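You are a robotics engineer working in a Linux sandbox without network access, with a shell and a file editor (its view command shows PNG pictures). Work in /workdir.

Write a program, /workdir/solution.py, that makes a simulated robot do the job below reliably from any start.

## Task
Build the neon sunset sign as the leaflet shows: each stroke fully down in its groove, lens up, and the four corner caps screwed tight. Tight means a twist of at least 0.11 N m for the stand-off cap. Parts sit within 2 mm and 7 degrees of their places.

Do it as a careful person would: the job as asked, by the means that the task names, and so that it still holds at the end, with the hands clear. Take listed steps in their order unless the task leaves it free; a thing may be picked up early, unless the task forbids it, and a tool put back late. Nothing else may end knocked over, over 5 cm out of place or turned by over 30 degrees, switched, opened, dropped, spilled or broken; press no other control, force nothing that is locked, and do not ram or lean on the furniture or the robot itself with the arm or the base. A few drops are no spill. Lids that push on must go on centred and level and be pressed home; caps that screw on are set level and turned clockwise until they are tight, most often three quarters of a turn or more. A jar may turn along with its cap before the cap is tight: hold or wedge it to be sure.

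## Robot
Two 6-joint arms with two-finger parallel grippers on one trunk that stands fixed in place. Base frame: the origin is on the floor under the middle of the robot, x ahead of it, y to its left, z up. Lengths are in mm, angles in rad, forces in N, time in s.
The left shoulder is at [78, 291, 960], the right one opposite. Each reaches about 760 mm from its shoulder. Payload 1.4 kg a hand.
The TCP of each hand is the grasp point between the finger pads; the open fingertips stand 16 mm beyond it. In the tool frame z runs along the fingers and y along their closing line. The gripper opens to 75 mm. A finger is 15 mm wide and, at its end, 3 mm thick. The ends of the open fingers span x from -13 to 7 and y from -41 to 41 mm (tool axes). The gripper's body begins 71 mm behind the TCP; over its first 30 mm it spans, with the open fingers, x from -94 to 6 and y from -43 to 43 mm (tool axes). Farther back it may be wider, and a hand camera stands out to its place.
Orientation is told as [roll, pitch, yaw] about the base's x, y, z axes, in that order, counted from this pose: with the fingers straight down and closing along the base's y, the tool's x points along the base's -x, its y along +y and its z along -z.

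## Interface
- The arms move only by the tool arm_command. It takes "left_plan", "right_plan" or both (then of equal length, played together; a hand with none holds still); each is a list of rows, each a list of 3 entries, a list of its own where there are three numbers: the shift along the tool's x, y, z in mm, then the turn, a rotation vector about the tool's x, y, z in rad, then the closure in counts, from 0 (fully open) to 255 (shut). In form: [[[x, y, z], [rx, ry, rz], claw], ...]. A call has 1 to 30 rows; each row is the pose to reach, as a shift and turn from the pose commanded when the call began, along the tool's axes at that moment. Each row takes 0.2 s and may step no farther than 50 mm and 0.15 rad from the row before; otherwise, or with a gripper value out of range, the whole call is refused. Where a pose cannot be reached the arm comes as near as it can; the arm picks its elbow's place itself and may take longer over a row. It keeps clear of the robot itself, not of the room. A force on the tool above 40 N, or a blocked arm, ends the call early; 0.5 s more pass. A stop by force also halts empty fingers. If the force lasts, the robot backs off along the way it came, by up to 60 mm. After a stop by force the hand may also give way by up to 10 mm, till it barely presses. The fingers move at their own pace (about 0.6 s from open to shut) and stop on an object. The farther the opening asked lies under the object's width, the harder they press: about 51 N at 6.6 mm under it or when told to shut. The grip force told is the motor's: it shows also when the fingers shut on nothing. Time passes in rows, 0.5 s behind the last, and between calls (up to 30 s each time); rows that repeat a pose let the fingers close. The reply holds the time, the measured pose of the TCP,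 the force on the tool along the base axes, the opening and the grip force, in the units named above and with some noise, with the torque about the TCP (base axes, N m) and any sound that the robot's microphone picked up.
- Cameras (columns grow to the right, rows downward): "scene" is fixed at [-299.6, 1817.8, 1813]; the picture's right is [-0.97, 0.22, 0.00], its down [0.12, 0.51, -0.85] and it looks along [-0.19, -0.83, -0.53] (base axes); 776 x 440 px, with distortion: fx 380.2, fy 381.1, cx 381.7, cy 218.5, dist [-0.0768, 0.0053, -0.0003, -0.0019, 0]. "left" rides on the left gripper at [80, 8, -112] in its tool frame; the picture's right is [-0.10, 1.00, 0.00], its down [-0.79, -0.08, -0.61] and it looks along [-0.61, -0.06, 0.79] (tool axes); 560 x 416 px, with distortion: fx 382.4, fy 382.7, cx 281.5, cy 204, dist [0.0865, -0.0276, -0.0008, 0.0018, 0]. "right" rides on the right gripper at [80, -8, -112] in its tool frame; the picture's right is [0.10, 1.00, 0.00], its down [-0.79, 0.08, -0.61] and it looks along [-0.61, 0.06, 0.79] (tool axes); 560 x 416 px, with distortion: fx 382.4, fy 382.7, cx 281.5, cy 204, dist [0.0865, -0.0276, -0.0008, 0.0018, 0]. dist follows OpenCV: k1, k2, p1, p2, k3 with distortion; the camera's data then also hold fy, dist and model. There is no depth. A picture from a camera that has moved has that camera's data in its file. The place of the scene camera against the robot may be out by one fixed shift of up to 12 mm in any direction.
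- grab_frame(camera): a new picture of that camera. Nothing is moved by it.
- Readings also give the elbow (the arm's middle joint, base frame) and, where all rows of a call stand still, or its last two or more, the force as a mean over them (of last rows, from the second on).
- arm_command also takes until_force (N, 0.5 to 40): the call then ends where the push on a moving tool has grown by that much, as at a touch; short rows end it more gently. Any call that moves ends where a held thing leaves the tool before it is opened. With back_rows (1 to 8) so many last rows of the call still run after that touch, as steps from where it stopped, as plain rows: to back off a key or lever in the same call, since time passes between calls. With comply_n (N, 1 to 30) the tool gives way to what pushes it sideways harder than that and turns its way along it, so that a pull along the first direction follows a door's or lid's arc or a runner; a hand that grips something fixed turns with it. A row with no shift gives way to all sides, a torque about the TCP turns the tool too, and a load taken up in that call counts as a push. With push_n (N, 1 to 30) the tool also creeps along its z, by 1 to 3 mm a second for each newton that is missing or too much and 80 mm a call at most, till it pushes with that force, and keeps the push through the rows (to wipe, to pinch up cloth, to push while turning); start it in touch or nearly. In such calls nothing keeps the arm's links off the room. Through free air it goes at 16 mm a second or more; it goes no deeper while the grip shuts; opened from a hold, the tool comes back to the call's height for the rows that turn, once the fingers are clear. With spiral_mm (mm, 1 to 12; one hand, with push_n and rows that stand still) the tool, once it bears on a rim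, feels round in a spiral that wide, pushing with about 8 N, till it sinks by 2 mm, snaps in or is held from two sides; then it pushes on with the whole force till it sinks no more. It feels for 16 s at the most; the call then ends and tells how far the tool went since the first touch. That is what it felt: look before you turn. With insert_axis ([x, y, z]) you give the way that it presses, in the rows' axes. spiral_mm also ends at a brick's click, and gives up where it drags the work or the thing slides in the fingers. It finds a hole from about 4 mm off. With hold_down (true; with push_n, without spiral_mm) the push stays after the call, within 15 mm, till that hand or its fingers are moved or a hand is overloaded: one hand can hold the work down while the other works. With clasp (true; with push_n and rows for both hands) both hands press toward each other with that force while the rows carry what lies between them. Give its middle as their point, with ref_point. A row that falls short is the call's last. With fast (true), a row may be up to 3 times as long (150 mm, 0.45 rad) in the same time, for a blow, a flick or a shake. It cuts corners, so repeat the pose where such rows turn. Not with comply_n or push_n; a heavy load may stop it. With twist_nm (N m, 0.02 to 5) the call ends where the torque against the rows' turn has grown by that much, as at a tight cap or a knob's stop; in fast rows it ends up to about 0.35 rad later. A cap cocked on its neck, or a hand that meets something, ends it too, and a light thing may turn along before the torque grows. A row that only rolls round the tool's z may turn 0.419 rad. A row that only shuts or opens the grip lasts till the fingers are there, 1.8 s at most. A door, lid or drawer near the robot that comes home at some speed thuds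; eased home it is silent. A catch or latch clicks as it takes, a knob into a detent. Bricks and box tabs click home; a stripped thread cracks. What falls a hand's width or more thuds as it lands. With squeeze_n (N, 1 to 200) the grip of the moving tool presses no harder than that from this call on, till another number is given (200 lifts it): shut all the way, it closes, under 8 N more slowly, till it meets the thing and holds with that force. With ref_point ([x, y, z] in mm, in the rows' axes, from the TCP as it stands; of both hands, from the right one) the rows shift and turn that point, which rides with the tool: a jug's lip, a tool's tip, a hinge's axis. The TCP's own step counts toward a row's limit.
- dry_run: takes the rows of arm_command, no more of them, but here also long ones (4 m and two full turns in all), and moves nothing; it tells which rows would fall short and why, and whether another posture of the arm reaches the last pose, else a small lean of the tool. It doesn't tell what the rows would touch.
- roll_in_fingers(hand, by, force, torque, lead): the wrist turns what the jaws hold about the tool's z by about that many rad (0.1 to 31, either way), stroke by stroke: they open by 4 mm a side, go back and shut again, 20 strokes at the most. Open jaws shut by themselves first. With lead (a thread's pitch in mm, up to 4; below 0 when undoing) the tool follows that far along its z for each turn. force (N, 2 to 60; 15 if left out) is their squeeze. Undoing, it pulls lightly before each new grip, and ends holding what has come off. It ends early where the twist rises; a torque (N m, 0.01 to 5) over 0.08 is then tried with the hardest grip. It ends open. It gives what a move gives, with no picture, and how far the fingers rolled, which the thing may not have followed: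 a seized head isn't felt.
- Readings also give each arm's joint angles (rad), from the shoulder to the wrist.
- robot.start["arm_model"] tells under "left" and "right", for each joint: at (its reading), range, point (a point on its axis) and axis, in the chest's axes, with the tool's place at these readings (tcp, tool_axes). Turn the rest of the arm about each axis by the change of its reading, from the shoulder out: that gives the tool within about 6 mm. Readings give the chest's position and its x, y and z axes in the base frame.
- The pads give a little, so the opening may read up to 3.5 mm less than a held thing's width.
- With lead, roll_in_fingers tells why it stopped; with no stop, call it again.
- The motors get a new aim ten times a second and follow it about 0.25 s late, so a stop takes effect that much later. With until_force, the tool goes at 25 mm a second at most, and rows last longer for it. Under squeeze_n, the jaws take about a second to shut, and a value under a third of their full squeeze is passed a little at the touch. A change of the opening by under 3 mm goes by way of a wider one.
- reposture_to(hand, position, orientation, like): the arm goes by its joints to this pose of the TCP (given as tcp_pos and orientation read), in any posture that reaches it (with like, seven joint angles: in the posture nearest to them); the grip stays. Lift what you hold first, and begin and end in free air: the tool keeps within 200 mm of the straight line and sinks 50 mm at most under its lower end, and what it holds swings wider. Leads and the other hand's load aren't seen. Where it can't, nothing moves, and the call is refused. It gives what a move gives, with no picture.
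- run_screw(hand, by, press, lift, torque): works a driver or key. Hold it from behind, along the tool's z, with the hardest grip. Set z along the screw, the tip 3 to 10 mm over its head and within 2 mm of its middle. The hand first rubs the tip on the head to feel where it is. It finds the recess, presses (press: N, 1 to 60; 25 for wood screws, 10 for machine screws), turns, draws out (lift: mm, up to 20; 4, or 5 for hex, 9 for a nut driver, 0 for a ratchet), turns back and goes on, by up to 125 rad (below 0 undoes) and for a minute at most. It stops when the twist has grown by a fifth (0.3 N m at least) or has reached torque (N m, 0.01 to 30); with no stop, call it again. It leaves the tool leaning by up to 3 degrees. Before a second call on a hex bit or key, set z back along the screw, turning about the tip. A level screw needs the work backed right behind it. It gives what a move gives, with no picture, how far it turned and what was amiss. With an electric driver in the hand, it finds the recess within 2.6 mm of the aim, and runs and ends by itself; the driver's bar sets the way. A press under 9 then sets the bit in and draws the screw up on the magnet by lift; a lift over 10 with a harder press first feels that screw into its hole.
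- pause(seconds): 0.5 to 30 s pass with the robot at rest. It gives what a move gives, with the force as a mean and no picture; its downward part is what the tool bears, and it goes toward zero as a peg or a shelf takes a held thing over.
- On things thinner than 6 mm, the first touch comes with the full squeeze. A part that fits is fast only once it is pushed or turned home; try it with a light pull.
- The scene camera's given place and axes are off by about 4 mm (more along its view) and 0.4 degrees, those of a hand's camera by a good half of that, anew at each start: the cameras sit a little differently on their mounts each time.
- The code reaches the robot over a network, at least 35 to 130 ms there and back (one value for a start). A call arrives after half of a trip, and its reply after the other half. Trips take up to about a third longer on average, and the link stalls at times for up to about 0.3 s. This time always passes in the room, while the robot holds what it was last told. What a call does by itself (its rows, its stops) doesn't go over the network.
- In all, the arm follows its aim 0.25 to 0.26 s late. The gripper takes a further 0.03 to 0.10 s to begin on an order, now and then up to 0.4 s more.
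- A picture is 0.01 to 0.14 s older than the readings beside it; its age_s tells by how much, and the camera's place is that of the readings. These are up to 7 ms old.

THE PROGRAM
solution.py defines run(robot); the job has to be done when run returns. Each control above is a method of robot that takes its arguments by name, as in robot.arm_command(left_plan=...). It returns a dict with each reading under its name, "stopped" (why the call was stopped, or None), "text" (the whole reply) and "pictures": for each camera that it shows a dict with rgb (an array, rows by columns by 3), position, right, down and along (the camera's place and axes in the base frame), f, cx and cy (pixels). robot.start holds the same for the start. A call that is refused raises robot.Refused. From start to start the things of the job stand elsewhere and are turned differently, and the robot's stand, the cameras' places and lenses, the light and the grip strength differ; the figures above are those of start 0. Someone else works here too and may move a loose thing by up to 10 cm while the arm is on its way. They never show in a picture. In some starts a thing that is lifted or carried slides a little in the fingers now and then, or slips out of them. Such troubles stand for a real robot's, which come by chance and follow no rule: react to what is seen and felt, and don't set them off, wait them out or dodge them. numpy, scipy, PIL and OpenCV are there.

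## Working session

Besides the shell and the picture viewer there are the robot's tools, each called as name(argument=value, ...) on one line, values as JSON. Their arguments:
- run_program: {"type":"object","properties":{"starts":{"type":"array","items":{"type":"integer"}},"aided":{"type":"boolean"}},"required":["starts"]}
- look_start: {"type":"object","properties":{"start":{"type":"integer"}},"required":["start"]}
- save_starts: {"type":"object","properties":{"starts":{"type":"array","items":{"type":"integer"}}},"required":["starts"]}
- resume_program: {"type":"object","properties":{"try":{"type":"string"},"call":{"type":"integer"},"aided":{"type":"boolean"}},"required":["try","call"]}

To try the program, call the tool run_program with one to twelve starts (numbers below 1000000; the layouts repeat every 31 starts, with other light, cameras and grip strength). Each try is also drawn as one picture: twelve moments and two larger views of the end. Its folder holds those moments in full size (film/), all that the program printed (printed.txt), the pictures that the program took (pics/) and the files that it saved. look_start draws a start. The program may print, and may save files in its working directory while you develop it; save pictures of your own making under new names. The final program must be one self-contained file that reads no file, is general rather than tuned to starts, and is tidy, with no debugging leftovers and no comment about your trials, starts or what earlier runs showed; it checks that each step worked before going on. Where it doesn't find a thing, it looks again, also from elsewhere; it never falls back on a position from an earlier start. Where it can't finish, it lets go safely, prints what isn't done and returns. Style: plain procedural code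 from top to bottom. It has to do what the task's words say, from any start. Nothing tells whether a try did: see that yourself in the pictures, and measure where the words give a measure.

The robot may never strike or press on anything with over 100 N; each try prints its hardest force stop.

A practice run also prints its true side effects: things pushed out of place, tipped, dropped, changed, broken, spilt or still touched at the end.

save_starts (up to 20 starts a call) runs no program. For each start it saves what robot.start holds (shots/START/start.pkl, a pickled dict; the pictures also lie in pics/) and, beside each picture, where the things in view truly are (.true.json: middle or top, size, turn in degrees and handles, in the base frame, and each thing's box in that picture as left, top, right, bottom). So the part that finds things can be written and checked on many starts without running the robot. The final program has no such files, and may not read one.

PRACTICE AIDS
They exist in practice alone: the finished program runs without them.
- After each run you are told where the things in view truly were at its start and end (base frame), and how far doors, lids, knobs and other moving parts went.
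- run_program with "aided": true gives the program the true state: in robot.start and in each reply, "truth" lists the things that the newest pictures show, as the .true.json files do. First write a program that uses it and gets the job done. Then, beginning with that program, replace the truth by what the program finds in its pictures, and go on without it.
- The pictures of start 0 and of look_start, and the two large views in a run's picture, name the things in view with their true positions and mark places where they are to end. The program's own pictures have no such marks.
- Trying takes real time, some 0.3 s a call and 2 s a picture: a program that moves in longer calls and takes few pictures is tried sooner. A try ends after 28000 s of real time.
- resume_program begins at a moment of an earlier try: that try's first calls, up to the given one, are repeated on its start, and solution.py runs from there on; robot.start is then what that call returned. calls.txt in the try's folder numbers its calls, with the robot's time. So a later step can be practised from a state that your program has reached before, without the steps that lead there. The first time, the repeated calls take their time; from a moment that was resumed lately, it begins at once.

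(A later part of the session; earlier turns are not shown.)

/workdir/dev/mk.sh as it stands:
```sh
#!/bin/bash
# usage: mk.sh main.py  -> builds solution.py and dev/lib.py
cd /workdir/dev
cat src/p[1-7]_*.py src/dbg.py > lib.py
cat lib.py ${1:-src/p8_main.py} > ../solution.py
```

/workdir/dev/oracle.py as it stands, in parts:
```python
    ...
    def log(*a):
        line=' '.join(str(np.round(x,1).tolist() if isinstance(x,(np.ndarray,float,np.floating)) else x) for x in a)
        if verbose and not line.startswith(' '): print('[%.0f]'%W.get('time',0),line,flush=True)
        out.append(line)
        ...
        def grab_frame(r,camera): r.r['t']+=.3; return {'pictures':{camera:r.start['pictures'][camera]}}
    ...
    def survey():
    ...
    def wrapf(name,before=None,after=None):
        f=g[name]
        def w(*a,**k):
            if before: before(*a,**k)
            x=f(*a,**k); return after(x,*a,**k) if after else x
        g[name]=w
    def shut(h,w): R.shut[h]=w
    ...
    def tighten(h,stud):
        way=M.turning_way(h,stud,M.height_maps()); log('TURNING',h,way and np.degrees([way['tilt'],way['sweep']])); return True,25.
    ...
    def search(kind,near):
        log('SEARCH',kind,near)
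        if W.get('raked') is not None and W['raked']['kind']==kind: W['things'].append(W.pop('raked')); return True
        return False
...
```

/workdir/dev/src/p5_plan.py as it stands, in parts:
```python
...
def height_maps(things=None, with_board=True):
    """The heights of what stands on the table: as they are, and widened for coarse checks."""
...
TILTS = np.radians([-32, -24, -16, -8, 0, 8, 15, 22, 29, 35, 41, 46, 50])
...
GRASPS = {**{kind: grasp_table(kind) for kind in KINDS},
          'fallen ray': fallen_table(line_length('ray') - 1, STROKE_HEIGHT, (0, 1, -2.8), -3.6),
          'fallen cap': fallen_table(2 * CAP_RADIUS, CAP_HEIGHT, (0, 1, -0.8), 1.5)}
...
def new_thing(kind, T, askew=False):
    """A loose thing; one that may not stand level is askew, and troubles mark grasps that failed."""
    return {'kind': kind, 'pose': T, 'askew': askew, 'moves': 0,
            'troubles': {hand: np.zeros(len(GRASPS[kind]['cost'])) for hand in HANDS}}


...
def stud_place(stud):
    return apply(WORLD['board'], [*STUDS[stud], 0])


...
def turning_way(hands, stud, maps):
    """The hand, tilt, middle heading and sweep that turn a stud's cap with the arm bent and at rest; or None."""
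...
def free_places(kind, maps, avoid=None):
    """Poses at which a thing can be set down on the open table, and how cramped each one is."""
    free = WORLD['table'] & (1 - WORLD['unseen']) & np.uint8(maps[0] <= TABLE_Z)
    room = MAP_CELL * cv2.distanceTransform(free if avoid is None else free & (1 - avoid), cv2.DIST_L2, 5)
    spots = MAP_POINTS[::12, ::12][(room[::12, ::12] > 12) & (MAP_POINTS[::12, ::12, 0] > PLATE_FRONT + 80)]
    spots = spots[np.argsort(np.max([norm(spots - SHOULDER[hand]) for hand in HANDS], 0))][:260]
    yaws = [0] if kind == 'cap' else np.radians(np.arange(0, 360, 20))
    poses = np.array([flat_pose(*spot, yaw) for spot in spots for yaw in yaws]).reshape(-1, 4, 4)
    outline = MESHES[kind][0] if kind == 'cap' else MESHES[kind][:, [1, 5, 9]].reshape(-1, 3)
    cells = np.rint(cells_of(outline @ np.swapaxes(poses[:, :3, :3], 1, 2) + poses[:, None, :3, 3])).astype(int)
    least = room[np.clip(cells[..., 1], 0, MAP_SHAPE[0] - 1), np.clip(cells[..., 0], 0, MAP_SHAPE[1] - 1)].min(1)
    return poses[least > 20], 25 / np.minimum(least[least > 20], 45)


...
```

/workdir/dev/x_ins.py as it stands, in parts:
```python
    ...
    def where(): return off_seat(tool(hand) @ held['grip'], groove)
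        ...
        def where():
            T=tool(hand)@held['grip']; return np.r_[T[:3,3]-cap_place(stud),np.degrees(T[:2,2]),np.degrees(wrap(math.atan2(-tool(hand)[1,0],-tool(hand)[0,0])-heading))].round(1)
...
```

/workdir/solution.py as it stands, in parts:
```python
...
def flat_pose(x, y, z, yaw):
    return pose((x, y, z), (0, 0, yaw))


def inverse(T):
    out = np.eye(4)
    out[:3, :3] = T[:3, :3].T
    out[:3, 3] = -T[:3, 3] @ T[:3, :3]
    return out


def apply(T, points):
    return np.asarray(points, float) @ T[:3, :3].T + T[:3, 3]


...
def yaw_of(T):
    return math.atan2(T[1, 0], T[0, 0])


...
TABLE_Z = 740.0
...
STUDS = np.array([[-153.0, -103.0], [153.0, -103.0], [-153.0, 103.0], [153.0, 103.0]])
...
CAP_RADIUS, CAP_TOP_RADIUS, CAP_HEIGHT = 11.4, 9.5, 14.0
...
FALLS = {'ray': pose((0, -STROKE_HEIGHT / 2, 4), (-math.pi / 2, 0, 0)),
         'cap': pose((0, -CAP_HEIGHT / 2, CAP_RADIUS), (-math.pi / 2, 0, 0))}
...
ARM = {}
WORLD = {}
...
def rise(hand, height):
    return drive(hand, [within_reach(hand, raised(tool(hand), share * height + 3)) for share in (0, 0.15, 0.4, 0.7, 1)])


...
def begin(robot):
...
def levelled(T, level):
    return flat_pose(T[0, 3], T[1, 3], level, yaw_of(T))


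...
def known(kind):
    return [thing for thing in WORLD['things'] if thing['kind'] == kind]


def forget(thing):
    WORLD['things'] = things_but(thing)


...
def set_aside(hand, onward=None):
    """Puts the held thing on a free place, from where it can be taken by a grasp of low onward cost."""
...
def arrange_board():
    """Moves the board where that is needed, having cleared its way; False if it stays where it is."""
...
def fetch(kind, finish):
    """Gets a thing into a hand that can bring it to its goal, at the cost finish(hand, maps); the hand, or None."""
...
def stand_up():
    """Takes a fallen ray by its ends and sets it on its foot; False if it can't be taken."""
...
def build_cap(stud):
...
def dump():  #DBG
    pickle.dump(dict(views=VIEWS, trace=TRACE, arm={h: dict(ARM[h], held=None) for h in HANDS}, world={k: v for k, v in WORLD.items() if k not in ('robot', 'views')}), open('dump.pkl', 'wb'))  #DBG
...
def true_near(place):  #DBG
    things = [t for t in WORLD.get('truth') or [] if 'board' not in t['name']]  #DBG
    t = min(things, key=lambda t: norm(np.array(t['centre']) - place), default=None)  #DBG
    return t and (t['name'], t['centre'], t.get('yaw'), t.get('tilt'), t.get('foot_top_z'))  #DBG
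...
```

```bash
cd /workdir/dev; sed -i "s/    outline = MESHES\[kind\]\[0\] if kind == 'cap' else MESHES\[kind\]\[:, \[1, 5, 9\]\].reshape(-1, 3)/    outline = MESHES[kind][:, [1, 5, 9, 13] if kind.endswith('cap') else [1, 5, 9]].reshape(-1, 3)/" src/p5_plan.py
cat > x_cap.py <<'E'

def topple(side):
    G = GRASPS['cap']
    tilt = np.tile(TILTS, len(G['cost']) // len(TILTS))
    want = math.radians(50 if side else -32)
    hand = fetch('cap', lambda hand, maps: np.where(np.isclose(tilt, want), 0.0, np.inf))
    if hand is None:
        log('no topple'); return
    held, F = ARM[hand]['held'], GRASPS['fallen cap']
    options = [(((F['pose'] - inverse(held['grip'] @ flat_pose(0, 0, 0, yaw) @ inverse(FALLS['cap'])))[:, :3, :3] ** 2).sum((1, 2)), yaw) for yaw in np.radians(np.arange(0, 360, 15))]
    errs, yaw = min(options, key=lambda o: o[0].min())
    grip = held['grip'] @ flat_pose(0, 0, 0, yaw) @ inverse(FALLS['cap'])
    grasp = errs.argmin()
    centre = apply(grip, (0, 0, CAP_RADIUS))
    grip[:3, :3] = F['pose'][grasp, :3, :3].T
    grip[:3, 3] = centre - grip[:3, :3] @ [0, 0, CAP_RADIUS]
    ARM[hand]['held'] = dict(new_thing('fallen cap', levelled(held['pose'], TABLE_Z)), grasp=grasp, grip=grip, taken=grip)
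    rise(hand, 45)
    set_aside(hand)
    thing = known('fallen cap')[0]
    log('TOPPLED', thing['pose'][:3, 3], math.degrees(yaw_of(thing['pose'])))
    forget(thing)
    search('cap', thing['pose'][:3, 3])
    log('FOUND', [(t['kind'], t['pose'][:3, 3].round().tolist(), round(math.degrees(yaw_of(t['pose'])))) for t in WORLD['things'][-1:]])
    if known('fallen cap'):
        stand_up('cap')
    thing = WORLD['things'][-1]
    forget(thing)
    search('cap', thing['pose'][:3, 3])
    log('AFTER', [(t['kind'], t['pose'][:3, 3].round().tolist(), true_near(t['pose'][:3, 3])) for t in WORLD['things'][-1:]])


def run(robot):
    begin(robot)
    try:
        survey()
        topple(0)
        topple(1)
        arrange_board()
        for stud in sorted(range(len(STUDS)), key=lambda stud: -stud_place(stud)[0])[:2]:
            log('STUD', stud)
            build_cap(stud)
    finally:
        dump()
E
./mk.sh x_cap.py; python3 undef.py ../solution.py; cat oracle.py | head -60; cat fake.py | head -30
```

```text
unused local radius in round_mesh
unused local angles in round_mesh
unused local width in finger_points
unused local side in finger_points
unused local z in finger_points
unused local thick in finger_points
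unused local normals in edge_jacobian
unused local base in edge_jacobian
unused local k in genexpr
unused local a in hue_table
unused local b in hue_table
unused local outward in stroke_creases
unused local corner in stroke_creases
unused local face in stroke_creases
unused local information in fit_thing
unused local view in ray_fit
unused local kind in ray_fit
unused local T in ray_fit
unused local stiffness in ray_fit
unused local yaws in ray_fit
unused local height in shine_near
unused local labels in shine_near
unused local line in flat_guesses
unused local count in patches
unused local place in lambda
unused local start in unload
unused local end in unload
unused local height in rise
unused local start in settle
unused local left_out in things_but
unused local spacing in box_points
unused local thick in sections
unused local back in travel
unused local lift in travel
unused local length in fallen_table
unused local place in fallen_table
unused local height in fallen_table
unused local turning in fallen_table
unused local rest in leads_of
unused local yaws in free_places
unused local kind in any_grasp
unused local maps in plan_for
unused local kind in known
unused local aside in search
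unused local goal in put_down
unused local lag in put_down
unused local grasps in set_aside
unused local maps in move_away
unused local hooks in raking_ways
unused local awkward in raking_ways
unused local lag in rake
unused local near in clear_round
unused local lag in pull_board
unused local finish in fetch
unused local view in tell_sides
unused local hand in lambda
unused local maps in lambda
unused local step in press_in
unused local x in press_in
unused local wider in press_in
unused local finish in give_back
unused local maps in give_back
unused local x in press_on
unused local y in press_on
unused local force in sinks_at
unused local plans in trace
unused local hand in lambda
unused local maps in lambda
unused globals ['SUNK_PROFILE', '_', 'build_stroke', 'camera_mount', 'grasp_table', 'leads_of', 'off_seat', 'run', 'stroke_creases', 'time', 'unseated_grooves']
# whole-job dry run: kinematic robot, oracle vision; catches slips in the code and dead ends in the planning
import sys,time,os,types,math,pickle,numpy as np
src=open('/workdir/dev/lib.py').read()+open('/workdir/dev/src/p8_main.py').read()
def make(s,verbose):
    M=types.ModuleType('m'); exec(compile(src,'/workdir/dev/full.py','exec'),M.__dict__); g=M.__dict__
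    import ld
    W,A=M.WORLD,M.ARM; out=[]
    def log(*a):
        line=' '.join(str(np.round(x,1).tolist() if isinstance(x,(np.ndarray,float,np.floating)) else x) for x in a)
        if verbose and not line.startswith(' '): print('[%.0f]'%W.get('time',0),line,flush=True)
        out.append(line)
    g['log']=log; g['trace']=lambda *a:None; g['keep_view']=lambda *a:None; g['dump']=lambda:None
    class Fake:
        class Refused(Exception): pass
        def __init__(r):
            r.start=pickle.load(open(f'/workdir/shots/{s}/start.pkl','rb')); r.r=dict(r.start); r.T={}; r.shut={h:0 for h in M.HANDS}
            for h in M.HANDS:
                T=M.pose(r.r[h+'_tcp_pos']); T[:3,:3]=M.Rotation.from_euler('xyz',r.r[h+'_orientation']).as_matrix()@M.FINGERS_DOWN; r.T[h]=T
        def arm_command(r,**k):
            for h in M.HANDS:
                if h+'_plan' in k:
                    p=k[h+'_plan']; prev=np.eye(4); f=3 if k.get('fast') else 1
                    for row in p:
                        T=M.pose(row[0],row[1]); d=M.inverse(prev)@T; assert M.norm(d[:3,3])<=50*f and M.norm(M.turn_of(d))<=.15*f; prev=T
                    r.T[h]=r.T[h]@T; r.r[h+'_tcp_pos']=r.T[h][:3,3].tolist(); r.r[h+'_orientation']=M.Rotation.from_matrix(r.T[h][:3,:3]@M.FINGERS_DOWN).as_euler('xyz').tolist()
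                    r.r[h+'_width']=max(75*(1-p[-1][2]/255),r.shut[h])
            r.r['t']+=.2*len(p)+.6; r.r['text']=''; r.r['stopped']=None; return r.r
        def grab_frame(r,camera): r.r['t']+=.3; return {'pictures':{camera:r.start['pictures'][camera]}}
    R=Fake()
    def survey():
        L=pickle.load(open('/workdir/dev/layouts.pkl','rb'))[s]
        W.update(board=M.levelled(L['board'],770),fixtures=np.maximum(M.PLATE,np.where(M.MAP_POINTS[...,0]<200,740,L['fixtures'])).astype(np.float32),table=L['table'],unseen=L['unseen'])
        n={}
        for k,T in L['things']:
            n[k]=n.get(k,0)+1
            if n[k]<=M.KIT[k]: W['things'].append(M.new_thing(k,T))
        for h in M.HANDS: A[h]['errors']=L['errors'][h]; A[h]['sights']=[0]*9
        log('N',len(W['things'])); return True
    g['survey']=survey; g['refit']=lambda *a,**k:True; g['see_board']=lambda *a,**k:True; g['locate_board']=lambda *a,**k:True
    g['see_grip']=lambda view,*a:True; g['see_stud']=lambda *a:None
    g['seat_offset']=lambda *a:0.5; g['overlap']=lambda *a:(1,1); g['cap_height']=lambda *a:0.0
    def wrapf(name,before=None,after=None):
        f=g[name]
        def w(*a,**k):
            if before: before(*a,**k)
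            x=f(*a,**k); return after(x,*a,**k) if after else x
        g[name]=w
    def shut(h,w): R.shut[h]=w
    wrapf('pick',lambda p:shut(p['hand'],M.GRASPS[p['thing']['kind']]['width'][p['grasp']]-1))
    wrapf('let_go',None,lambda x,h,room:shut(h,0))
    wrapf('pull_board',lambda goal:[shut(h,5) for h in M.HANDS],lambda x,goal:([shut(h,0) for h in M.HANDS],x and W.update(board=goal),x)[2])
    wrapf('press_in',None,lambda x,*a:True); wrapf('press_on',None,lambda x,*a:True)
    def tighten(h,stud):
        way=M.turning_way(h,stud,M.height_maps()); log('TURNING',h,way and np.degrees([way['tilt'],way['sweep']])); return True,25.
    g['tighten']=tighten
    def search(kind,near):
        log('SEARCH',kind,near)
        if W.get('raked') is not None and W['raked']['kind']==kind: W['things'].append(W.pop('raked')); return True
        return False
    g['search']=search
# kinematic stand-in for the robot, to catch slips in the code before a real try
from ld import *
import sys,runpy
class Fake:
    class Refused(Exception): pass
    def __init__(s,n):
        s.start=pickle.load(open(f'../shots/{n}/start.pkl','rb')); s.r=dict(s.start); s.T={}
        for h in HANDS:
            T=pose(s.r[h+'_tcp_pos']); T[:3,:3]=Rotation.from_euler('xyz',s.r[h+'_orientation']).as_matrix()@FINGERS_DOWN; s.T[h]=T
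    def arm_command(s,**k):
        for h in HANDS:
            if h+'_plan' in k:
                p=k[h+'_plan']; prev=np.eye(4)
                for r in p:
                    T=pose(r[0],r[1]); d=inverse(prev)@T; assert norm(d[:3,3])<=50 and norm(turn_of(d))<=.15; prev=T
                s.T[h]=s.T[h]@T; s.r[h+'_tcp_pos']=s.T[h][:3,3].tolist(); s.r[h+'_orientation']=Rotation.from_matrix(s.T[h][:3,:3]@FINGERS_DOWN).as_euler('xyz').tolist(); s.r[h+'_width']=75*(1-p[-1][2]/255)
        s.r['t']+=.2*len(p)+.5; s.r['text']=''; s.r['stopped']=None; return s.r
    def grab_frame(s,camera): return {'pictures':{camera:s.start['pictures'][camera]}}
if __name__=='__main__':
    R=Fake(19); begin(R)
    for h in HANDS:
        park(h); print([round(float(ease(h,polar_pose(h,*p))),2) for p in SURVEY])
        for p in SURVEY: travel(h,polar_pose(h,*p),SHUT); look(h)
    print(R.r['t'],{k:len(g['cost']) for k,g in GRASPS.items()},[len(p) for p in hand_points('left',20)])
    T=truth(24); b=[t for t in T if 'board' in t['name']][0]; WORLD['board']=flat_pose(*b['centre'][:2],770,math.radians(b['yaw']))
    WORLD['things']=[{'kind':KN[t['name']],'pose':flat_pose(*t['centre'][:2],740,math.radians(t['yaw']))} for t in T if t['name'] in KN]
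    import time; t0=time.time()
    for g,(kind,*_) in enumerate(GROOVES):
        print(g,kind,[(lambda p:p and round(float(p['cost']),1))(direct_plan(t,seats_for(g),2)) for t in WORLD['things'] if t['kind']==kind]); WORLD['filled'].add(g)
    print(time.time()-t0)
```

```bash
cd /workdir/dev; python3 - <<'E'
s=open('oracle.py').read()
s=s.replace("        def grab_frame(r,camera)","        def pause(r,seconds): r.r['t']+=seconds+.55; return r.r\n        def grab_frame(r,camera)")
s=s.replace("""    def tighten(h,stud):
        way=M.turning_way(h,stud,M.height_maps()); log('TURNING',h,way and np.degrees([way['tilt'],way['sweep']])); return True,25.
    g['tighten']=tighten""","""    wrapf('tighten',lambda stud,way:shut(way['hand'],22),lambda x,stud,way:(shut(way['hand'],0),(True,25.))[1])
    g['see_cap']=lambda *a:True""")
s=s.replace("g['trace']=lambda *a:None","g['trace']=lambda *a:W.setdefault('calls',0)")
open('oracle.py','w').write(s)
E
sed -n 60,90p oracle.py; python3 oracle.py -v 12 | grep -v "WAY\|closed\|GROOVE\|TURN \|DOWN" | cut -c1-130 | tail -52
```

```text
    g['search']=search
    wrapf('rake',lambda t:W.update(raked=t))
    return M,R,out
if __name__=='__main__':
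    open('/workdir/dev/full.py','w').write(src)
    for s in [int(a) for a in sys.argv[1:] if a!='-v']:
        t0=time.time(); M,R,out=make(s,'-v' in sys.argv); M.print=lambda *a:out.append('END '+str(a)); M.run(R)
        c=lambda k:sum(l.startswith(k) for l in out)
        print(s,out[0],'picks',c('closed'),'down',c('DOWN'),'away',c('AWAY'),'pull',c('PULL'),'rake',c('RAKE'),[l for l in out if l.startswith('FAILED')],'tilts',[int(l.split("'tilt', ")[1].split(',')[0]) for l in out if l.startswith('PLAN') and 'tilt' in l and l.endswith("'')")],[l[8:] for l in out if l.startswith('ARRANGE')],'sim %.0f cpu %.0f'%(R.r['t'],time.time()-t0),flush=True)
[0] N 20
[0] ARRANGE [603.6, -56.7] -91.1 [483.6, 63.3] -91.1
[132] PULL 0 left [-53.0, 53.0, 0.0] tilt 8
[150] PLAN sun ('left', 1.9, [473.0, 414.0, 740.0], 'tilt', 8, 'skew', 0, '')
[177] PLAN ray ('left', 0.9, [435.0, 352.0, 740.0], 'tilt', 0, 'skew', 0, '')
[203] PLAN ray ('left', 1.0, [385.0, 520.0, 740.0], 'tilt', 8, 'skew', 0, '')
[234] PLAN ray ('right', 1.8, [504.0, -434.0, 740.0], 'tilt', 8, 'skew', 0, [388.0, -152.0])
[260] PLAN ray ('left', 1.3, [386.0, -153.0, 740.0], 'tilt', 22, 'skew', 0, '')
[299] PLAN ray ('right', 3.6, [634.0, -267.0, 740.0], 'tilt', 22, 'skew', 0, [388.0, -152.0])
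[327] PLAN ray ('left', 1.3, [384.0, -154.0, 740.0], 'tilt', 22, 'skew', 0, '')
[365] PLAN ray None
[365] PLAN jib ('right', 3.7, [436.0, -282.0, 740.0], 'tilt', 50, 'skew', 0, '')
[378] RAKE ray [773.4, -131.3] [761.4, -161.0, 743.0] 0.0
[405] SEARCH ray [718.9, -144.2, 740.0]
[405] PLAN ray ('right', 4.0, [719.0, -144.0, 740.0], 'tilt', 46, 'skew', 0, [388.0, -152.0])
[429] PLAN ray ('left', 1.4, [386.0, -154.0, 740.0], 'tilt', 22, 'skew', 0, '')
[469] PLAN hull ('right', 2.0, [561.0, -301.0, 740.0], 'tilt', 15, 'skew', 0, '')
[508] PLAN mainsail ('left', 11.2, [780.0, 213.0, 740.0], 'tilt', 50, 'skew', 3, [460.0, 376.0])
[537] PLAN mainsail ('left', 3.0, [458.0, 377.0, 740.0], 'tilt', 29, 'skew', 0, '')
[571] PLAN jib ('right', 1.8, [457.0, -250.0, 740.0], 'tilt', 22, 'skew', 0, '')
[604] PLAN long wave ('left', 1.5, [492.0, 280.0, 740.0], 'tilt', 8, 'skew', 0, '')
[638] PLAN long wave ('left', 1.5, [387.0, 327.0, 740.0], 'tilt', 0, 'skew', 0, '')
[663] PLAN long wave ('right', 1.5, [533.0, -389.0, 740.0], 'tilt', 15, 'skew', 0, '')
[697] PLAN short wave ('left', 2.4, [665.0, 349.0, 740.0], 'tilt', 29, 'skew', 0, '')
[733] PLAN short wave ('right', 1.1, [435.0, -468.0, 740.0], 'tilt', 8, 'skew', 0, '')
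[764] PLAN gull ('left', 1.5, [387.0, 448.0, 740.0], 'tilt', 22, 'skew', 0, '')
[798] PLAN gull ('right', 3.0, [462.0, -371.0, 740.0], 'tilt', 0, 'skew', 0, [388.0, -176.0])
[820] PLAN gull ('left', 2.4, [387.0, -176.0, 740.0], 'tilt', 29, 'skew', 0, '')
[890] DOUBTFUL []
[890] ARRANGE [483.6, 63.3] -91.1 [483.6, 63.3] -91.1
[890] STUD 2
[890] PLAN cap ('left', 1.8, [552.0, 352.0, 740.0], 'tilt', 22, 'skew', 0, '')
[909] NOT ON
[920] NOT ON
[926] TURNING 2 left [15.0, 56.0] 7.5
[1199] STUD 3
[1199] PLAN cap ('right', 2.0, [505.0, -320.0, 740.0], 'tilt', 29, 'skew', 0, '')
[1223] NOT ON
[1234] NOT ON
[1240] TURNING 3 right [35.0, 128.0] 6.1
[1412] STUD 0
[1412] PLAN cap ('right', 3.6, [633.0, -369.0, 740.0], 'tilt', 35, 'skew', 0, '')
[1438] NOT ON
[1448] NOT ON
[1455] TURNING 0 left [8.0, 148.0] 1.7
[1608] STUD 1
[1608] PLAN cap ('right', 1.5, [399.0, -380.0, 740.0], 'tilt', 0, 'skew', 0, '')
[1628] NOT ON
[1637] NOT ON
[1643] TURNING 1 right [8.0, 144.0] 1.8
[1825] DOUBTFUL []
12 N 20 picks 32 down 12 away 6 pull 1 rake 1 [] tilts [8, 0, 8, 22, 22, 50, 22, 15, 29, 22, 8, 0, 15, 29, 8, 22, 29, 22, 29, 35, 
```

```bash
cd /workdir/dev; ./mk.sh x_cap.py; cp -r src src_v7
```

```text
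(no output)
```

run_program(starts=[33,43,45,44,57,42], aided=true)

```text
start 33: the program ran to its end; ended at 787 s after 460 calls; force stops 0; side effects: none; picture: runs/027_start33/film.png
truly, at the start (base frame, mm): grooved backboard middle [480.0, -7.0, 760.0], turned -92.0 degrees; neon sun middle [314.0, 185.0, 748.0], turned -86.0 degrees; neon ray middle [435.0, 376.0, 748.0], turned 179.0 degrees; neon ray middle [539.0, -297.0, 748.0], turned 102.0 degrees; neon ray middle [353.0, -337.0, 748.0], turned 99.0 degrees; neon ray middle [686.0, -319.0, 748.0], turned -156.0 degrees; neon hull middle [558.0, -360.0, 748.0], turned 4.0 degrees; neon mainsail middle [581.0, 398.0, 748.0], turned -48.0 degrees; neon jib middle [276.0, -67.0, 748.0], turned -13.0 degrees; long neon wave middle [606.0, 289.0, 748.0], turned -169.0 degrees; long neon wave middle [446.0, -320.0, 748.0], turned 166.0 degrees; long neon wave middle [335.0, 424.0, 748.0], turned -41.0 degrees; short neon wave middle [361.0, -408.0, 748.0], turned 26.0 degrees; short neon wave middle [246.0, 405.0, 748.0], turned 94.0 degrees; neon gull middle [308.0, -278.0, 748.0], turned 22.0 degrees; neon gull middle [577.0, 216.0, 748.0], turned -58.0 degrees
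truly, at the end (base frame, mm): grooved backboard middle [425.0, 13.0, 760.0], turned -81.0 degrees; neon sun middle [445.0, 454.0, 748.0], turned -19.0 degrees; neon ray middle [435.0, 376.0, 748.0], turned 179.0 degrees; neon ray middle [539.0, -297.0, 748.0], turned 102.0 degrees; neon ray middle [353.0, -337.0, 748.0], turned 99.0 degrees; neon ray middle [686.0, -319.0, 748.0], turned -156.0 degrees; neon hull middle [558.0, -360.0, 748.0], turned 4.0 degrees; neon mainsail middle [581.0, 398.0, 748.0], turned -48.0 degrees; neon jib middle [376.0, 308.0, 748.0], turned -59.0 degrees; long neon wave middle [606.0, 289.0, 748.0], turned -169.0 degrees; long neon wave middle [446.0, -320.0, 748.0], turned 166.0 degrees; long neon wave middle [335.0, 424.0, 748.0], turned -41.0 degrees; short neon wave middle [361.0, -408.0, 748.0], turned 26.0 degrees; short neon wave middle [246.0, 405.0, 748.0], turned 94.0 degrees; neon gull middle [308.0, -278.0, 748.0], turned 22.0 degrees; neon gull middle [471.0, 287.0, 748.0], turned -179.0 degrees

start 43: the program ran to its end; ended at 1498 s after 968 calls; force stops 1, the hardest at 40 N; side effects: none; picture: runs/027_start43/film.png
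truly, at the start (base frame, mm): grooved backboard middle [590.0, -66.0, 760.0], turned -92.0 degrees; neon sun middle [471.0, 408.0, 748.0], turned -9.0 degrees; neon ray middle [395.0, 261.0, 748.0], turned 15.0 degrees; neon ray middle [485.0, -440.0, 748.0], turned 142.0 degrees; neon hull middle [545.0, -308.0, 748.0], turned 126.0 degrees; neon mainsail middle [773.0, 195.0, 748.0], turned 35.0 degrees; neon jib middle [419.0, -289.0, 748.0], turned 81.0 degrees; long neon wave middle [392.0, 130.0, 748.0], turned 111.0 degrees; long neon wave middle [514.0, -396.0, 748.0], turned 0.0 degrees; long neon wave middle [486.0, 271.0, 748.0], turned -6.0 degrees; short neon wave middle [416.0, -473.0, 748.0], turned -177.0 degrees; short neon wave middle [661.0, 337.0, 748.0], turned 144.0 degrees; neon gull middle [443.0, -377.0, 748.0], turned -100.0 degrees; neon gull middle [486.0, 196.0, 748.0], turned 41.0 degrees; stand-off cap middle [382.0, -385.0, 747.0], turned 117.0 degrees; stand-off cap middle [617.0, -378.0, 747.0], turned -3.0 degrees
truly, at the end (base frame, mm): grooved backboard middle [472.0, 68.0, 760.0], turned -92.0 degrees; neon sun middle [471.0, 408.0, 748.0], turned -9.0 degrees; neon ray middle [384.0, 514.0, 748.0], turned 79.0 degrees; neon ray middle [552.0, 342.0, 748.0], turned 58.0 degrees; neon hull middle [545.0, -308.0, 748.0], turned 126.0 degrees; neon mainsail middle [773.0, 195.0, 748.0], turned 35.0 degrees; neon jib middle [420.0, -289.0, 748.0], turned 81.0 degrees; long neon wave middle [381.0, 370.0, 748.0], turned 99.0 degrees; long neon wave middle [514.0, -396.0, 748.0], turned 0.0 degrees; long neon wave middle [486.0, 271.0, 748.0], turned -6.0 degrees; short neon wave middle [416.0, -473.0, 748.0], turned -177.0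 degrees; short neon wave middle [661.0, 337.0, 748.0], turned 144.0 degrees; neon gull middle [432.0, 465.0, 748.0], turned -159.0 degrees; stand-off cap middle [581.0, 217.0, 778.0], turned 39.0 degrees; stand-off cap middle [569.0, -89.0, 778.0], turned 70.0 degrees; leaflet middle [916.0, -119.0, 873.0], turned -91.0 degrees

start 45: the program ran to its end; ended at 737 s after 418 calls; force stops 0; side effects: none; picture: runs/027_start45/film.png
truly, at the start (base frame, mm): grooved backboard middle [369.0, 93.0, 760.0], turned -90.0 degrees; neon sun middle [404.0, 554.0, 748.0], turned -11.0 degrees; neon ray middle [372.0, 381.0, 748.0], turned -117.0 degrees; neon ray middle [421.0, -155.0, 748.0], turned 146.0 degrees; neon ray middle [311.0, -131.0, 748.0], turned 29.0 degrees; neon hull middle [471.0, -296.0, 748.0], turned -82.0 degrees; neon mainsail middle [671.0, 378.0, 748.0], turned -118.0 degrees; long neon wave middle [242.0, 408.0, 748.0], turned -12.0 degrees; long neon wave middle [538.0, 138.0, 748.0], turned -71.0 degrees; short neon wave middle [430.0, 375.0, 748.0], turned -172.0 degrees; neon gull middle [507.0, -151.0, 748.0], turned -121.0 degrees; neon gull middle [299.0, 349.0, 748.0], turned 4.0 degrees; stand-off cap middle [380.0, -197.0, 747.0], turned 172.0 degrees; leaflet middle [697.0, 22.0, 873.0], turned -92.0 degrees
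truly, at the end (base frame, mm): grooved backboard middle [363.0, 95.0, 760.0], turned -90.0 degrees; neon sun middle [404.0, 554.0, 748.0], turned -11.0 degrees; neon ray middle [372.0, 381.0, 748.0], turned -117.0 degrees; neon ray middle [311.0, -131.0, 748.0], turned 29.0 degrees; neon hull middle [471.0, -296.0, 748.0], turned -82.0 degrees; neon mainsail middle [671.0, 378.0, 748.0], turned -118.0 degrees; long neon wave middle [242.0, 408.0, 748.0], turned -12.0 degrees; long neon wave middle [285.0, -279.0, 748.0], turned -49.0 degrees; long neon wave middle [538.0, 138.0, 748.0], turned -71.0 degrees; short neon wave middle [430.0, 375.0, 748.0], turned -172.0 degrees; neon gull middle [507.0, -151.0, 748.0], turned -121.0 degrees; neon gull middle [299.0, 349.0, 748.0], turned 4.0 degrees; stand-off cap middle [466.0, 247.0, 778.0], turned -50.0 degrees; leaflet middle [697.0, 22.0, 873.0], turned -92.0 degrees

start 44: the program ran to its end; ended at 778 s after 429 calls; force stops 0; side effects: none; picture: runs/027_start44/film.png
truly, at the start (base frame, mm): grooved backboard middle [404.0, -128.0, 760.0], turned -86.0 degrees; neon sun middle [489.0, 142.0, 748.0], turned -172.0 degrees; neon ray middle [275.0, 204.0, 748.0], turned 14.0 degrees; neon ray middle [607.0, 79.0, 748.0], turned -125.0 degrees; neon ray middle [235.0, -431.0, 748.0], turned 46.0 degrees; neon ray middle [398.0, -427.0, 748.0], turned 47.0 degrees; neon ray middle [599.0, -259.0, 748.0], turned -73.0 degrees; neon hull middle [723.0, -414.0, 748.0], turned -160.0 degrees; neon mainsail middle [582.0, 229.0, 748.0], turned -95.0 degrees; neon jib middle [353.0, -357.0, 748.0], turned -3.0 degrees; long neon wave middle [297.0, 335.0, 748.0], turned 109.0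 degrees; long neon wave middle [297.0, -485.0, 748.0], turned -69.0 degrees; long neon wave middle [476.0, 255.0, 748.0], turned -75.0 degrees; short neon wave middle [592.0, -484.0, 748.0], turned -26.0 degrees; short neon wave middle [290.0, 99.0, 748.0], turned -89.0 degrees; neon gull middle [613.0, -363.0, 748.0], turned 69.0 degrees
truly, at the end (base frame, mm): grooved backboard middle [402.0, -127.0, 760.0], turned -86.0 degrees; neon sun middle [489.0, 142.0, 748.0], turned -172.0 degrees; neon ray middle [607.0, 79.0, 748.0], turned -125.0 degrees; neon ray middle [235.0, -431.0, 748.0], turned 46.0 degrees; neon ray middle [398.0, -427.0, 748.0], turned 47.0 degrees; neon ray middle [599.0, -259.0, 748.0], turned -73.0 degrees; neon hull middle [723.0, -414.0, 748.0], turned -160.0 degrees; neon mainsail middle [582.0, 229.0, 748.0], turned -95.0 degrees; neon jib middle [353.0, -357.0, 748.0], turned -3.0 degrees; long neon wave middle [297.0, 335.0, 748.0], turned 109.0 degrees; long neon wave middle [297.0, -485.0, 748.0], turned -69.0 degrees; long neon wave middle [476.0, 255.0, 748.0], turned -75.0 degrees; short neon wave middle [592.0, -484.0, 748.0], turned -26.0 degrees; neon gull middle [613.0, -363.0, 748.0], turned 69.0 degrees; neon gull middle [620.0, 135.0, 748.0], turned 87.0 degrees; stand-off cap middle [493.0, 33.0, 778.0], turned -54.0 degrees

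start 57: the program ran to its end; ended at 1144 s after 653 calls; force stops 0; side effects: none; picture: runs/027_start57/film.png
truly, at the start (base frame, mm): grooved backboard middle [529.0, 55.0, 760.0], turned -89.0 degrees; neon sun middle [773.0, 262.0, 748.0], turned -26.0 degrees; neon ray middle [591.0, 272.0, 748.0], turned 6.0 degrees; neon ray middle [323.0, -293.0, 748.0], turned 40.0 degrees; neon ray middle [685.0, 130.0, 748.0], turned 127.0 degrees; neon hull middle [666.0, -193.0, 748.0], turned -97.0 degrees; neon mainsail middle [680.0, 455.0, 748.0], turned 11.0 degrees; neon jib middle [591.0, -262.0, 748.0], turned 70.0 degrees; long neon wave middle [408.0, 425.0, 748.0], turned -100.0 degrees; long neon wave middle [351.0, -216.0, 748.0], turned 93.0 degrees; long neon wave middle [584.0, 479.0, 748.0], turned 81.0 degrees; short neon wave middle [563.0, -202.0, 748.0], turned 167.0 degrees; short neon wave middle [318.0, 355.0, 748.0], turned 105.0 degrees; neon gull middle [437.0, -215.0, 748.0], turned -7.0 degrees; neon gull middle [361.0, -59.0, 748.0], turned -81.0 degrees; stand-off cap middle [480.0, 370.0, 747.0], turned -76.0 degrees
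truly, at the end (base frame, mm): grooved backboard middle [428.0, 4.0, 760.0], turned -89.0 degrees; neon sun middle [773.0, 262.0, 748.0], turned -26.0 degrees; neon ray middle [591.0, 272.0, 748.0], turned 6.0 degrees; neon ray middle [323.0, -293.0, 748.0], turned 40.0 degrees; neon ray middle [670.0, -288.0, 748.0], turned -165.0 degrees; neon hull middle [666.0, -193.0, 748.0], turned -97.0 degrees; neon mainsail middle [680.0, 455.0, 748.0], turned 11.0 degrees; neon jib middle [591.0, -262.0, 748.0], turned 70.0 degrees; long neon wave middle [408.0, 425.0, 748.0], turned -100.0 degrees; long neon wave middle [584.0, 479.0, 748.0], turned 81.0 degrees; short neon wave middle [483.0, -303.0, 748.0], turned 83.0 degrees; short neon wave middle [318.0, 355.0, 748.0], turned 105.0 degrees; neon gull middle [437.0, -215.0, 748.0], turned -7.0 degrees; neon gull middle [411.0, -282.0, 748.0], turned 163.0 degrees; stand-off cap middle [534.0, -147.0, 778.0], turned 32.0 degrees; stand-off cap middle [402.0, 488.0, 747.0], turned -67.0 degrees

start 42: the program ran to its end; ended at 1021 s after 586 calls; force stops 0; side effects: none; picture: runs/027_start42/film.png
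truly, at the start (base frame, mm): grooved backboard middle [601.0, 8.0, 760.0], turned 87.0 degrees; neon sun middle [524.0, 511.0, 748.0], turned -171.0 degrees; neon ray middle [359.0, 365.0, 748.0], turned 146.0 degrees; neon ray middle [413.0, 164.0, 748.0], turned -174.0 degrees; neon ray middle [367.0, -38.0, 748.0], turned -49.0 degrees; neon ray middle [375.0, -281.0, 748.0], turned 12.0 degrees; neon hull middle [521.0, -291.0, 748.0], turned -24.0 degrees; neon mainsail middle [625.0, 364.0, 748.0], turned -177.0 degrees; neon jib middle [377.0, -208.0, 748.0], turned 8.0 degrees; long neon wave middle [357.0, 519.0, 748.0], turned 161.0 degrees; long neon wave middle [628.0, -230.0, 748.0], turned 86.0 degrees; long neon wave middle [432.0, 421.0, 748.0], turned 163.0 degrees; short neon wave middle [472.0, -211.0, 748.0], turned 2.0 degrees; short neon wave middle [567.0, 416.0, 748.0], turned 95.0 degrees; neon gull middle [371.0, -133.0, 748.0], turned 168.0 degrees; neon gull middle [426.0, 252.0, 748.0], turned -57.0 degrees
truly, at the end (base frame, mm): grooved backboard middle [426.0, 37.0, 760.0], turned 87.0 degrees; neon sun middle [524.0, 511.0, 748.0], turned -171.0 degrees; neon ray middle [491.0, 279.0, 748.0], turned -180.0 degrees; neon mainsail middle [625.0, 364.0, 748.0], turned -177.0 degrees; neon jib middle [393.0, -343.0, 748.0], turned -20.0 degrees; long neon wave middle [357.0, 519.0, 748.0], turned 161.0 degrees; long neon wave middle [628.0, -230.0, 748.0], turned 86.0 degrees; long neon wave middle [432.0, 421.0, 748.0], turned 163.0 degrees; short neon wave middle [567.0, 416.0, 748.0], turned 95.0 degrees; neon gull middle [565.0, 304.0, 748.0], turned -121.0 degrees; stand-off cap middle [420.0, 325.0, 747.0], turned -113.0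 degrees; stand-off cap middle [522.0, -120.0, 778.0], turned -115.0 degrees; stand-off cap middle [536.0, 185.0, 778.0], turned -177.0 degrees; stand-off cap middle [445.0, 471.0, 747.0], turned -173.0 degrees; leaflet middle [876.0, -19.0, 873.0], turned -90.0 degrees
```

```bash
cd /workdir/runs; for r in 027_start33 027_start44; do echo == $r; grep -h "TOPPLED\|FOUND\|AFTER\|inspect\|STAND UP\|no topple\|DROPPED\|TURNING\|cap height\|PLAN fallen" $r/log.txt | cut -c1-175; done; for r in 027_start4[235] 027_start57; do echo == $r; grep -h "TOPPLED\|FOUND\|AFTER\|no topple\|DROPPED\|TURNING" $r/log.txt | cut -c1-150; done
```

```text
== 027_start33
[157 c97 v37] TOPPLED [483.59, 304.64, 740.0] 20.2
[164 c101 v39]   inspect 0.84 0.87 0.01 0.69 [480.73, 310.42, 740.0] 18.0 ('neon ray', [435.0, 376.0, 748.0], 179.0, 0, [740.0, 755.0])
[168 c103 v40]   inspect 0.91 0.87 0.58 0.0 [481.59, 311.02, 740.0] 27.0 ('neon ray', [435.0, 376.0, 748.0], 179.0, 0, [740.0, 755.0])
[175 c106 v41]   inspect 0.86 0.78 -0.58 0.67 [483.76, 308.3, 740.0] 18.0 ('stand-off cap', [494.0, 317.0, 751.0], 21.0, 90, [735.0, 767.0])
[180 c108 v42]   inspect 0.9 0.88 0.41 0.0 [481.62, 311.45, 740.0] 21.0 ('neon ray', [435.0, 376.0, 748.0], 179.0, 0, [740.0, 755.0])
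[180 c108 v42] FOUND [('fallen cap', [482.0, 311.0, 740.0], 21)]
[180 c108 v42] PLAN fallen cap ('left', 0.7, [482.0, 311.0, 740.0], 'tilt', 32, 'skew', 0, '')
[191 c116 v45] STAND UP left [0.62, 7.76, -0.34]
[210 c127 v48]   inspect 0.94 0.79 -0.21 0.59 [478.34, 351.79, 740.0] -28.06 ('neon ray', [435.0, 376.0, 748.0], 179.0, 0, [740.0, 755.0])
[214 c129 v49]   inspect 0.96 0.78 -0.16 0.61 [482.51, 347.88, 740.0] -79.06 ('stand-off cap', [494.0, 358.0, 747.0], 45.0, 0, [740.0, 754.0])
[214 c129 v49] AFTER [('cap', [484.0, 349.0, 740.0], ('stand-off cap', [494.0, 358.0, 747.0], 45.0, 0, [740.0, 754.0]))]
[238 c147 v55] TOPPLED [459.49, 255.42, 740.0] 0.21
[245 c151 v57]   inspect 0.83 0.85 0.01 0.8 [468.58, 257.74, 740.0] -6.0 ('neon gull', [577.0, 216.0, 748.0], -58.0, 0, [740.0, 755.0])
[249 c153 v58]   inspect 0.92 0.88 0.57 0.0 [470.86, 258.18, 740.0] 3.0 ('neon ray', [435.0, 376.0, 748.0], 179.0, 0, [740.0, 755.0])
[256 c156 v59]   inspect 0.86 0.78 -0.57 0.64 [469.89, 255.65, 740.0] 0.0 ('neon gull', [577.0, 216.0, 748.0], -58.0, 0, [740.0, 755.0])
[261 c158 v60]   inspect 0.89 0.91 0.44 0.0 [470.66, 258.49, 740.0] 3.0 ('neon gull', [577.0, 216.0, 748.0], -58.0, 0, [740.0, 755.0])
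[261 c158 v60] FOUND [('fallen cap', [471.0, 258.0, 740.0], 3)]
[261 c158 v60] PLAN fallen cap ('left', 0.7, [471.0, 258.0, 740.0], 'tilt', 32, 'skew', 0, '')
[271 c165 v63] STAND UP left [0.04, 7.78, -0.02]
[290 c176 v66]   inspect 0.95 0.78 -0.16 0.69 [477.87, 350.79, 740.0] -21.99 ('neon ray', [435.0, 376.0, 748.0], 179.0, 0, [740.0, 755.0])
[294 c178 v67]   inspect 0.96 0.79 -0.11 0.73 [481.99, 347.83, 740.0] -84.99 ('stand-off cap', [493.0, 357.0, 747.0], 110.0, 0, [740.0, 754.0])
[294 c178 v67] AFTER [('cap', [483.0, 349.0, 740.0], ('stand-off cap', [493.0, 357.0, 747.0], 110.0, 0, [740.0, 754.0]))]
[422 c257 v87]   cap height True (np.float64(3.9), np.float64(0.82)) ('neon ray', [539.0, -297.0, 748.0], 102.0, 0, [740.0, 755.0])
[422 c257 v87] TURNING 3 right [15.0, 148.0] 2.49
[565 c332 v94]   cap height True (np.float64(0.1), np.float64(0.98)) ('neon ray', [539.0, -297.0, 748.0], 102.0, 0, [740.0, 755.0])
[599 c354 v99]   cap height True (np.float64(3.8), np.float64(0.88)) ('stand-off cap', [512.0, 176.0, 782.0], 2.0, 0, [775.0, 789.0])
[599 c354 v99] TURNING 2 left [8.0, 144.0] 1.8
[783 c457 v108]   cap height True None ('stand-off cap', [503.0, 180.0, 778.0], 5.0, 0, [771.0, 785.0])
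[787 c460 v109]   cap height True (np.float64(0.1), np.float64(0.95)) ('stand-off cap', [503.0, 180.0, 778.0], 5.0, 0, [771.0, 785.0])
== 027_start44
[151 c90 v37] TOPPLED [507.09, 328.58, 740.0] 159.9
[161 c96 v39]   inspect 0.85 0.91 0.06 0.41 [497.73, 330.83, 740.0] -18.0 ('long neon wave', [476.0, 255.0, 748.0], -75.0, 0, [740.0, 755.0])
[166 c98 v40]   inspect 0.93 0.87 -0.57 0.0 [499.37, 328.11, 740.0] -15.0 ('long neon wave', [476.0, 255.0, 748.0], -75.0, 0, [740.0, 755.0])
[172 c101 v41]   inspect 0.87 0.82 0.57 0.54 [500.28, 331.79, 740.0] -12.0 ('long neon wave', [476.0, 255.0, 748.0], -75.0, 0, [740.0, 755.0])
[177 c103 v42]   inspect 0.87 0.89 -0.33 0.0 [497.67, 327.67, 740.0] -21.0 ('stand-off cap', [510.0, 317.0, 752.0], -22.0, 90, [738.0, 765.0])
[177 c103 v42] FOUND [('fallen cap', [498.0, 328.0, 740.0], 159)]
[177 c103 v42] PLAN fallen cap ('left', 0.8, [498.0, 328.0, 740.0], 'tilt', 32, 'skew', 0, '')
[189 c111 v45] STAND UP left [0.19, 7.9, -0.38]
[212 c123 v48]   inspect 0.97 0.77 -0.05 0.94 [430.87, 376.47, 740.0] -11.68 ('long neon wave', [476.0, 255.0, 748.0], -75.0, 0, [740.0, 755.0])
[216 c125 v49]   inspect 0.96 0.79 0.02 0.99 [435.45, 371.82, 740.0] -98.68 ('stand-off cap', [394.0, 316.0, 747.0], -99.0, 0, [740.0, 754.0])
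[216 c125 v49] AFTER [('cap', [435.0, 373.0, 740.0], ('stand-off cap', [394.0, 316.0, 747.0], -99.0, 0, [740.0, 754.0]))]
[264 c154 v55] TOPPLED [458.72, -342.85, 740.0] 160.01
[272 c158 v57]   inspect 0.82 0.86 0.05 0.08 [455.44, -340.88, 740.0] -18.0 ('neon ray', [398.0, -427.0, 748.0], 47.0, 0, [740.0, 755.0])
[276 c160 v58]   inspect 0.91 0.85 -0.58 0.0 [455.7, -342.75, 740.0] -21.0 ('neon ray', [398.0, -427.0, 748.0], 47.0, 0, [740.0, 755.0])
[283 c163 v59]   inspect 0.86 0.8 0.55 0.75 [457.71, -340.75, 740.0] -18.0 ('neon ray', [398.0, -427.0, 748.0], 47.0, 0, [740.0, 755.0])
[287 c165 v60]   inspect 0.85 0.87 -0.35 0.0 [455.33, -343.05, 740.0] -21.0 ('neon ray', [398.0, -427.0, 748.0], 47.0, 0, [740.0, 755.0])
[287 c165 v60] FOUND [('fallen cap', [455.0, -343.0, 740.0], 159)]
[287 c165 v60] PLAN fallen cap ('right', 0.7, [455.0, -343.0, 740.0], 'tilt', 32, 'skew', 0, '')
[300 c173 v63] STAND UP right [-0.1, 7.82, 0.11]
[329 c187 v66]   inspect 0.97 0.77 -0.18 0.78 [363.76, 256.74, 740.0] -23.69 ('stand-off cap', [394.0, 316.0, 747.0], -99.0, 0, [740.0, 754.0])
[333 c189 v67]   inspect 0.97 0.75 -0.02 0.98 [368.37, 259.19, 740.0] -98.69 ('long neon wave', [297.0, 335.0, 748.0], 109.0, 0, [740.0, 755.0])
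[333 c189 v67] AFTER [('cap', [368.0, 258.0, 740.0], ('long neon wave', [297.0, 335.0, 748.0], 109.0, 0, [740.0, 755.0]))]
[368 c209 v73]   cap height True (np.float64(4.2), np.float64(0.82)) ('neon ray', [599.0, -259.0, 748.0], -73.0, 0, [740.0, 755.0])
[368 c209 v73] TURNING 3 right [8.0, 144.0] 1.8
[534 c301 v81]   cap height True (np.float64(0.1), np.float64(0.98)) ('neon ray', [599.0, -259.0, 748.0], -73.0, 0, [740.0, 755.0])
[566 c318 v88]   inspect 0.97 0.76 0.04 0.97 [380.45, 415.13, 740.0] 82.25 ('long neon wave', [297.0, 335.0, 748.0], 109.0, 0, [740.0, 755.0])
[570 c320 v89]   inspect 0.97 0.76 0.08 0.91 [376.19, 410.87, 740.0] 169.25 ('long neon wave', [297.0, 335.0, 748.0], 109.0, 0, [740.0, 755.0])
[600 c341 v94]   cap height True (np.float64(4.4), np.float64(0.65)) ('neon sun', [489.0, 142.0, 748.0], -172.0, 0, [740.0, 755.0])
[600 c341 v94] TURNING 2 left [15.0, 148.0] 2.54
[778 c429 v101]   cap height True (np.float64(-0.0), np.float64(0.8)) ('neon sun', [489.0, 142.0, 748.0], -172.0, 0, [740.0, 755.0])
== 027_start42
[176 c106 v37] TOPPLED [411.1, -7.75, 740.0] 60.04
[202 c120 v42] FOUND [('fallen cap', [405.0, -8.0, 740.0], 63)]
[241 c144 v49] AFTER [('cap', [412.0, -12.0, 740.0], ('neon ray', [367.0, -38.0, 748.0], -49.0, 0, [740.0, 755.0]))]
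[271 c163 v53] TOPPLED [412.85, -80.08, 740.0] 39.99
[295 c174 v58] FOUND [('fallen cap', [409.0, -78.0, 740.0], 45)]
[333 c197 v65] AFTER [('cap', [412.0, -12.0, 740.0], ('neon ray', [367.0, -38.0, 748.0], -46.0, 0, [740.0, 755.0]))]
[677 c402 v111] TURNING 1 left [15.0, 148.0] 1.97
[878 c512 v127] TURNING 0 right [15.0, 148.0] 2.03
== 027_start43
[175 c106 v37] TOPPLED [411.43, -32.69, 740.0] 59.85
[202 c120 v42] FOUND [('fallen cap', [410.0, -31.0, 740.0], 63)]
[245 c144 v49] AFTER [('cap', [411.0, 16.0, 740.0], ('stand-off cap', [398.0, 8.0, 747.0], -34.0, 0, [740.0, 754.0]))]
[294 c174 v55] TOPPLED [458.6, 350.33, 740.0] 19.82
[317 c185 v60] FOUND [('fallen cap', [450.0, 350.0, 740.0], 21)]
[355 c209 v67] AFTER [('cap', [459.0, 351.0, 740.0], ('stand-off cap', [452.0, 346.0, 747.0], 133.0, 0, [740.0, 754.0]))]
[680 c405 v110] TURNING 2 left [15.0, 96.0] 5.43
[913 c556 v126] TURNING 3 right [35.0, 128.0] 6.04
[1001 c618 v133] TURNING 3 right [35.0, 128.0] 6.15
[1341 c850 v158] TURNING 3 right [22.0, 96.0] 5.93
== 027_start45
[152 c89 v37] TOPPLED [531.32, -272.65, 740.0] 159.85
[179 c104 v42] FOUND [('fallen cap', [538.0, -275.0, 740.0], 165)]
[230 c135 v49] AFTER [('cap', [532.0, -228.0, 740.0], ('stand-off cap', [537.0, -234.0, 747.0], 103.0, 0, [740.0, 754.0]))]
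[258 c155 v53] TOPPLED [385.38, -224.97, 740.0] 0.03
[281 c166 v58] FOUND [('fallen cap', [388.0, -226.0, 740.0], -3)]
[330 c198 v68] AFTER [('cap', [530.0, -226.0, 740.0], ('stand-off cap', [535.0, -232.0, 747.0], 132.0, 0, [740.0, 754.0]))]
[372 c224 v74] TURNING 3 right [8.0, 144.0] 1.81
[573 c340 v87] TURNING 2 left [8.0, 144.0] 1.78
== 027_start57
[158 c97 v37] TOPPLED [483.99, -295.74, 740.0] 159.86
[182 c108 v42] FOUND [('fallen cap', [480.0, -300.0, 740.0], 159)]
[222 c130 v49] AFTER [('cap', [364.0, 162.0, 740.0], ('stand-off cap', [344.0, 172.0, 747.0], -106.0, 0, [740.0, 754.0]))]
[250 c146 v53] TOPPLED [459.59, -343.79, 740.0] 0.14
[274 c157 v58] FOUND [('fallen cap', [458.0, -340.0, 740.0], 3)]
[312 c178 v65] AFTER [('cap', [366.0, 164.0, 740.0], ('stand-off cap', [345.0, 174.0, 747.0], -102.0, 0, [740.0, 754.0]))]
[582 c338 v101] TURNING 2 left [15.0, 144.0] 3.41
[996 c574 v143] TURNING 3 right [15.0, 148.0] 2.44
```

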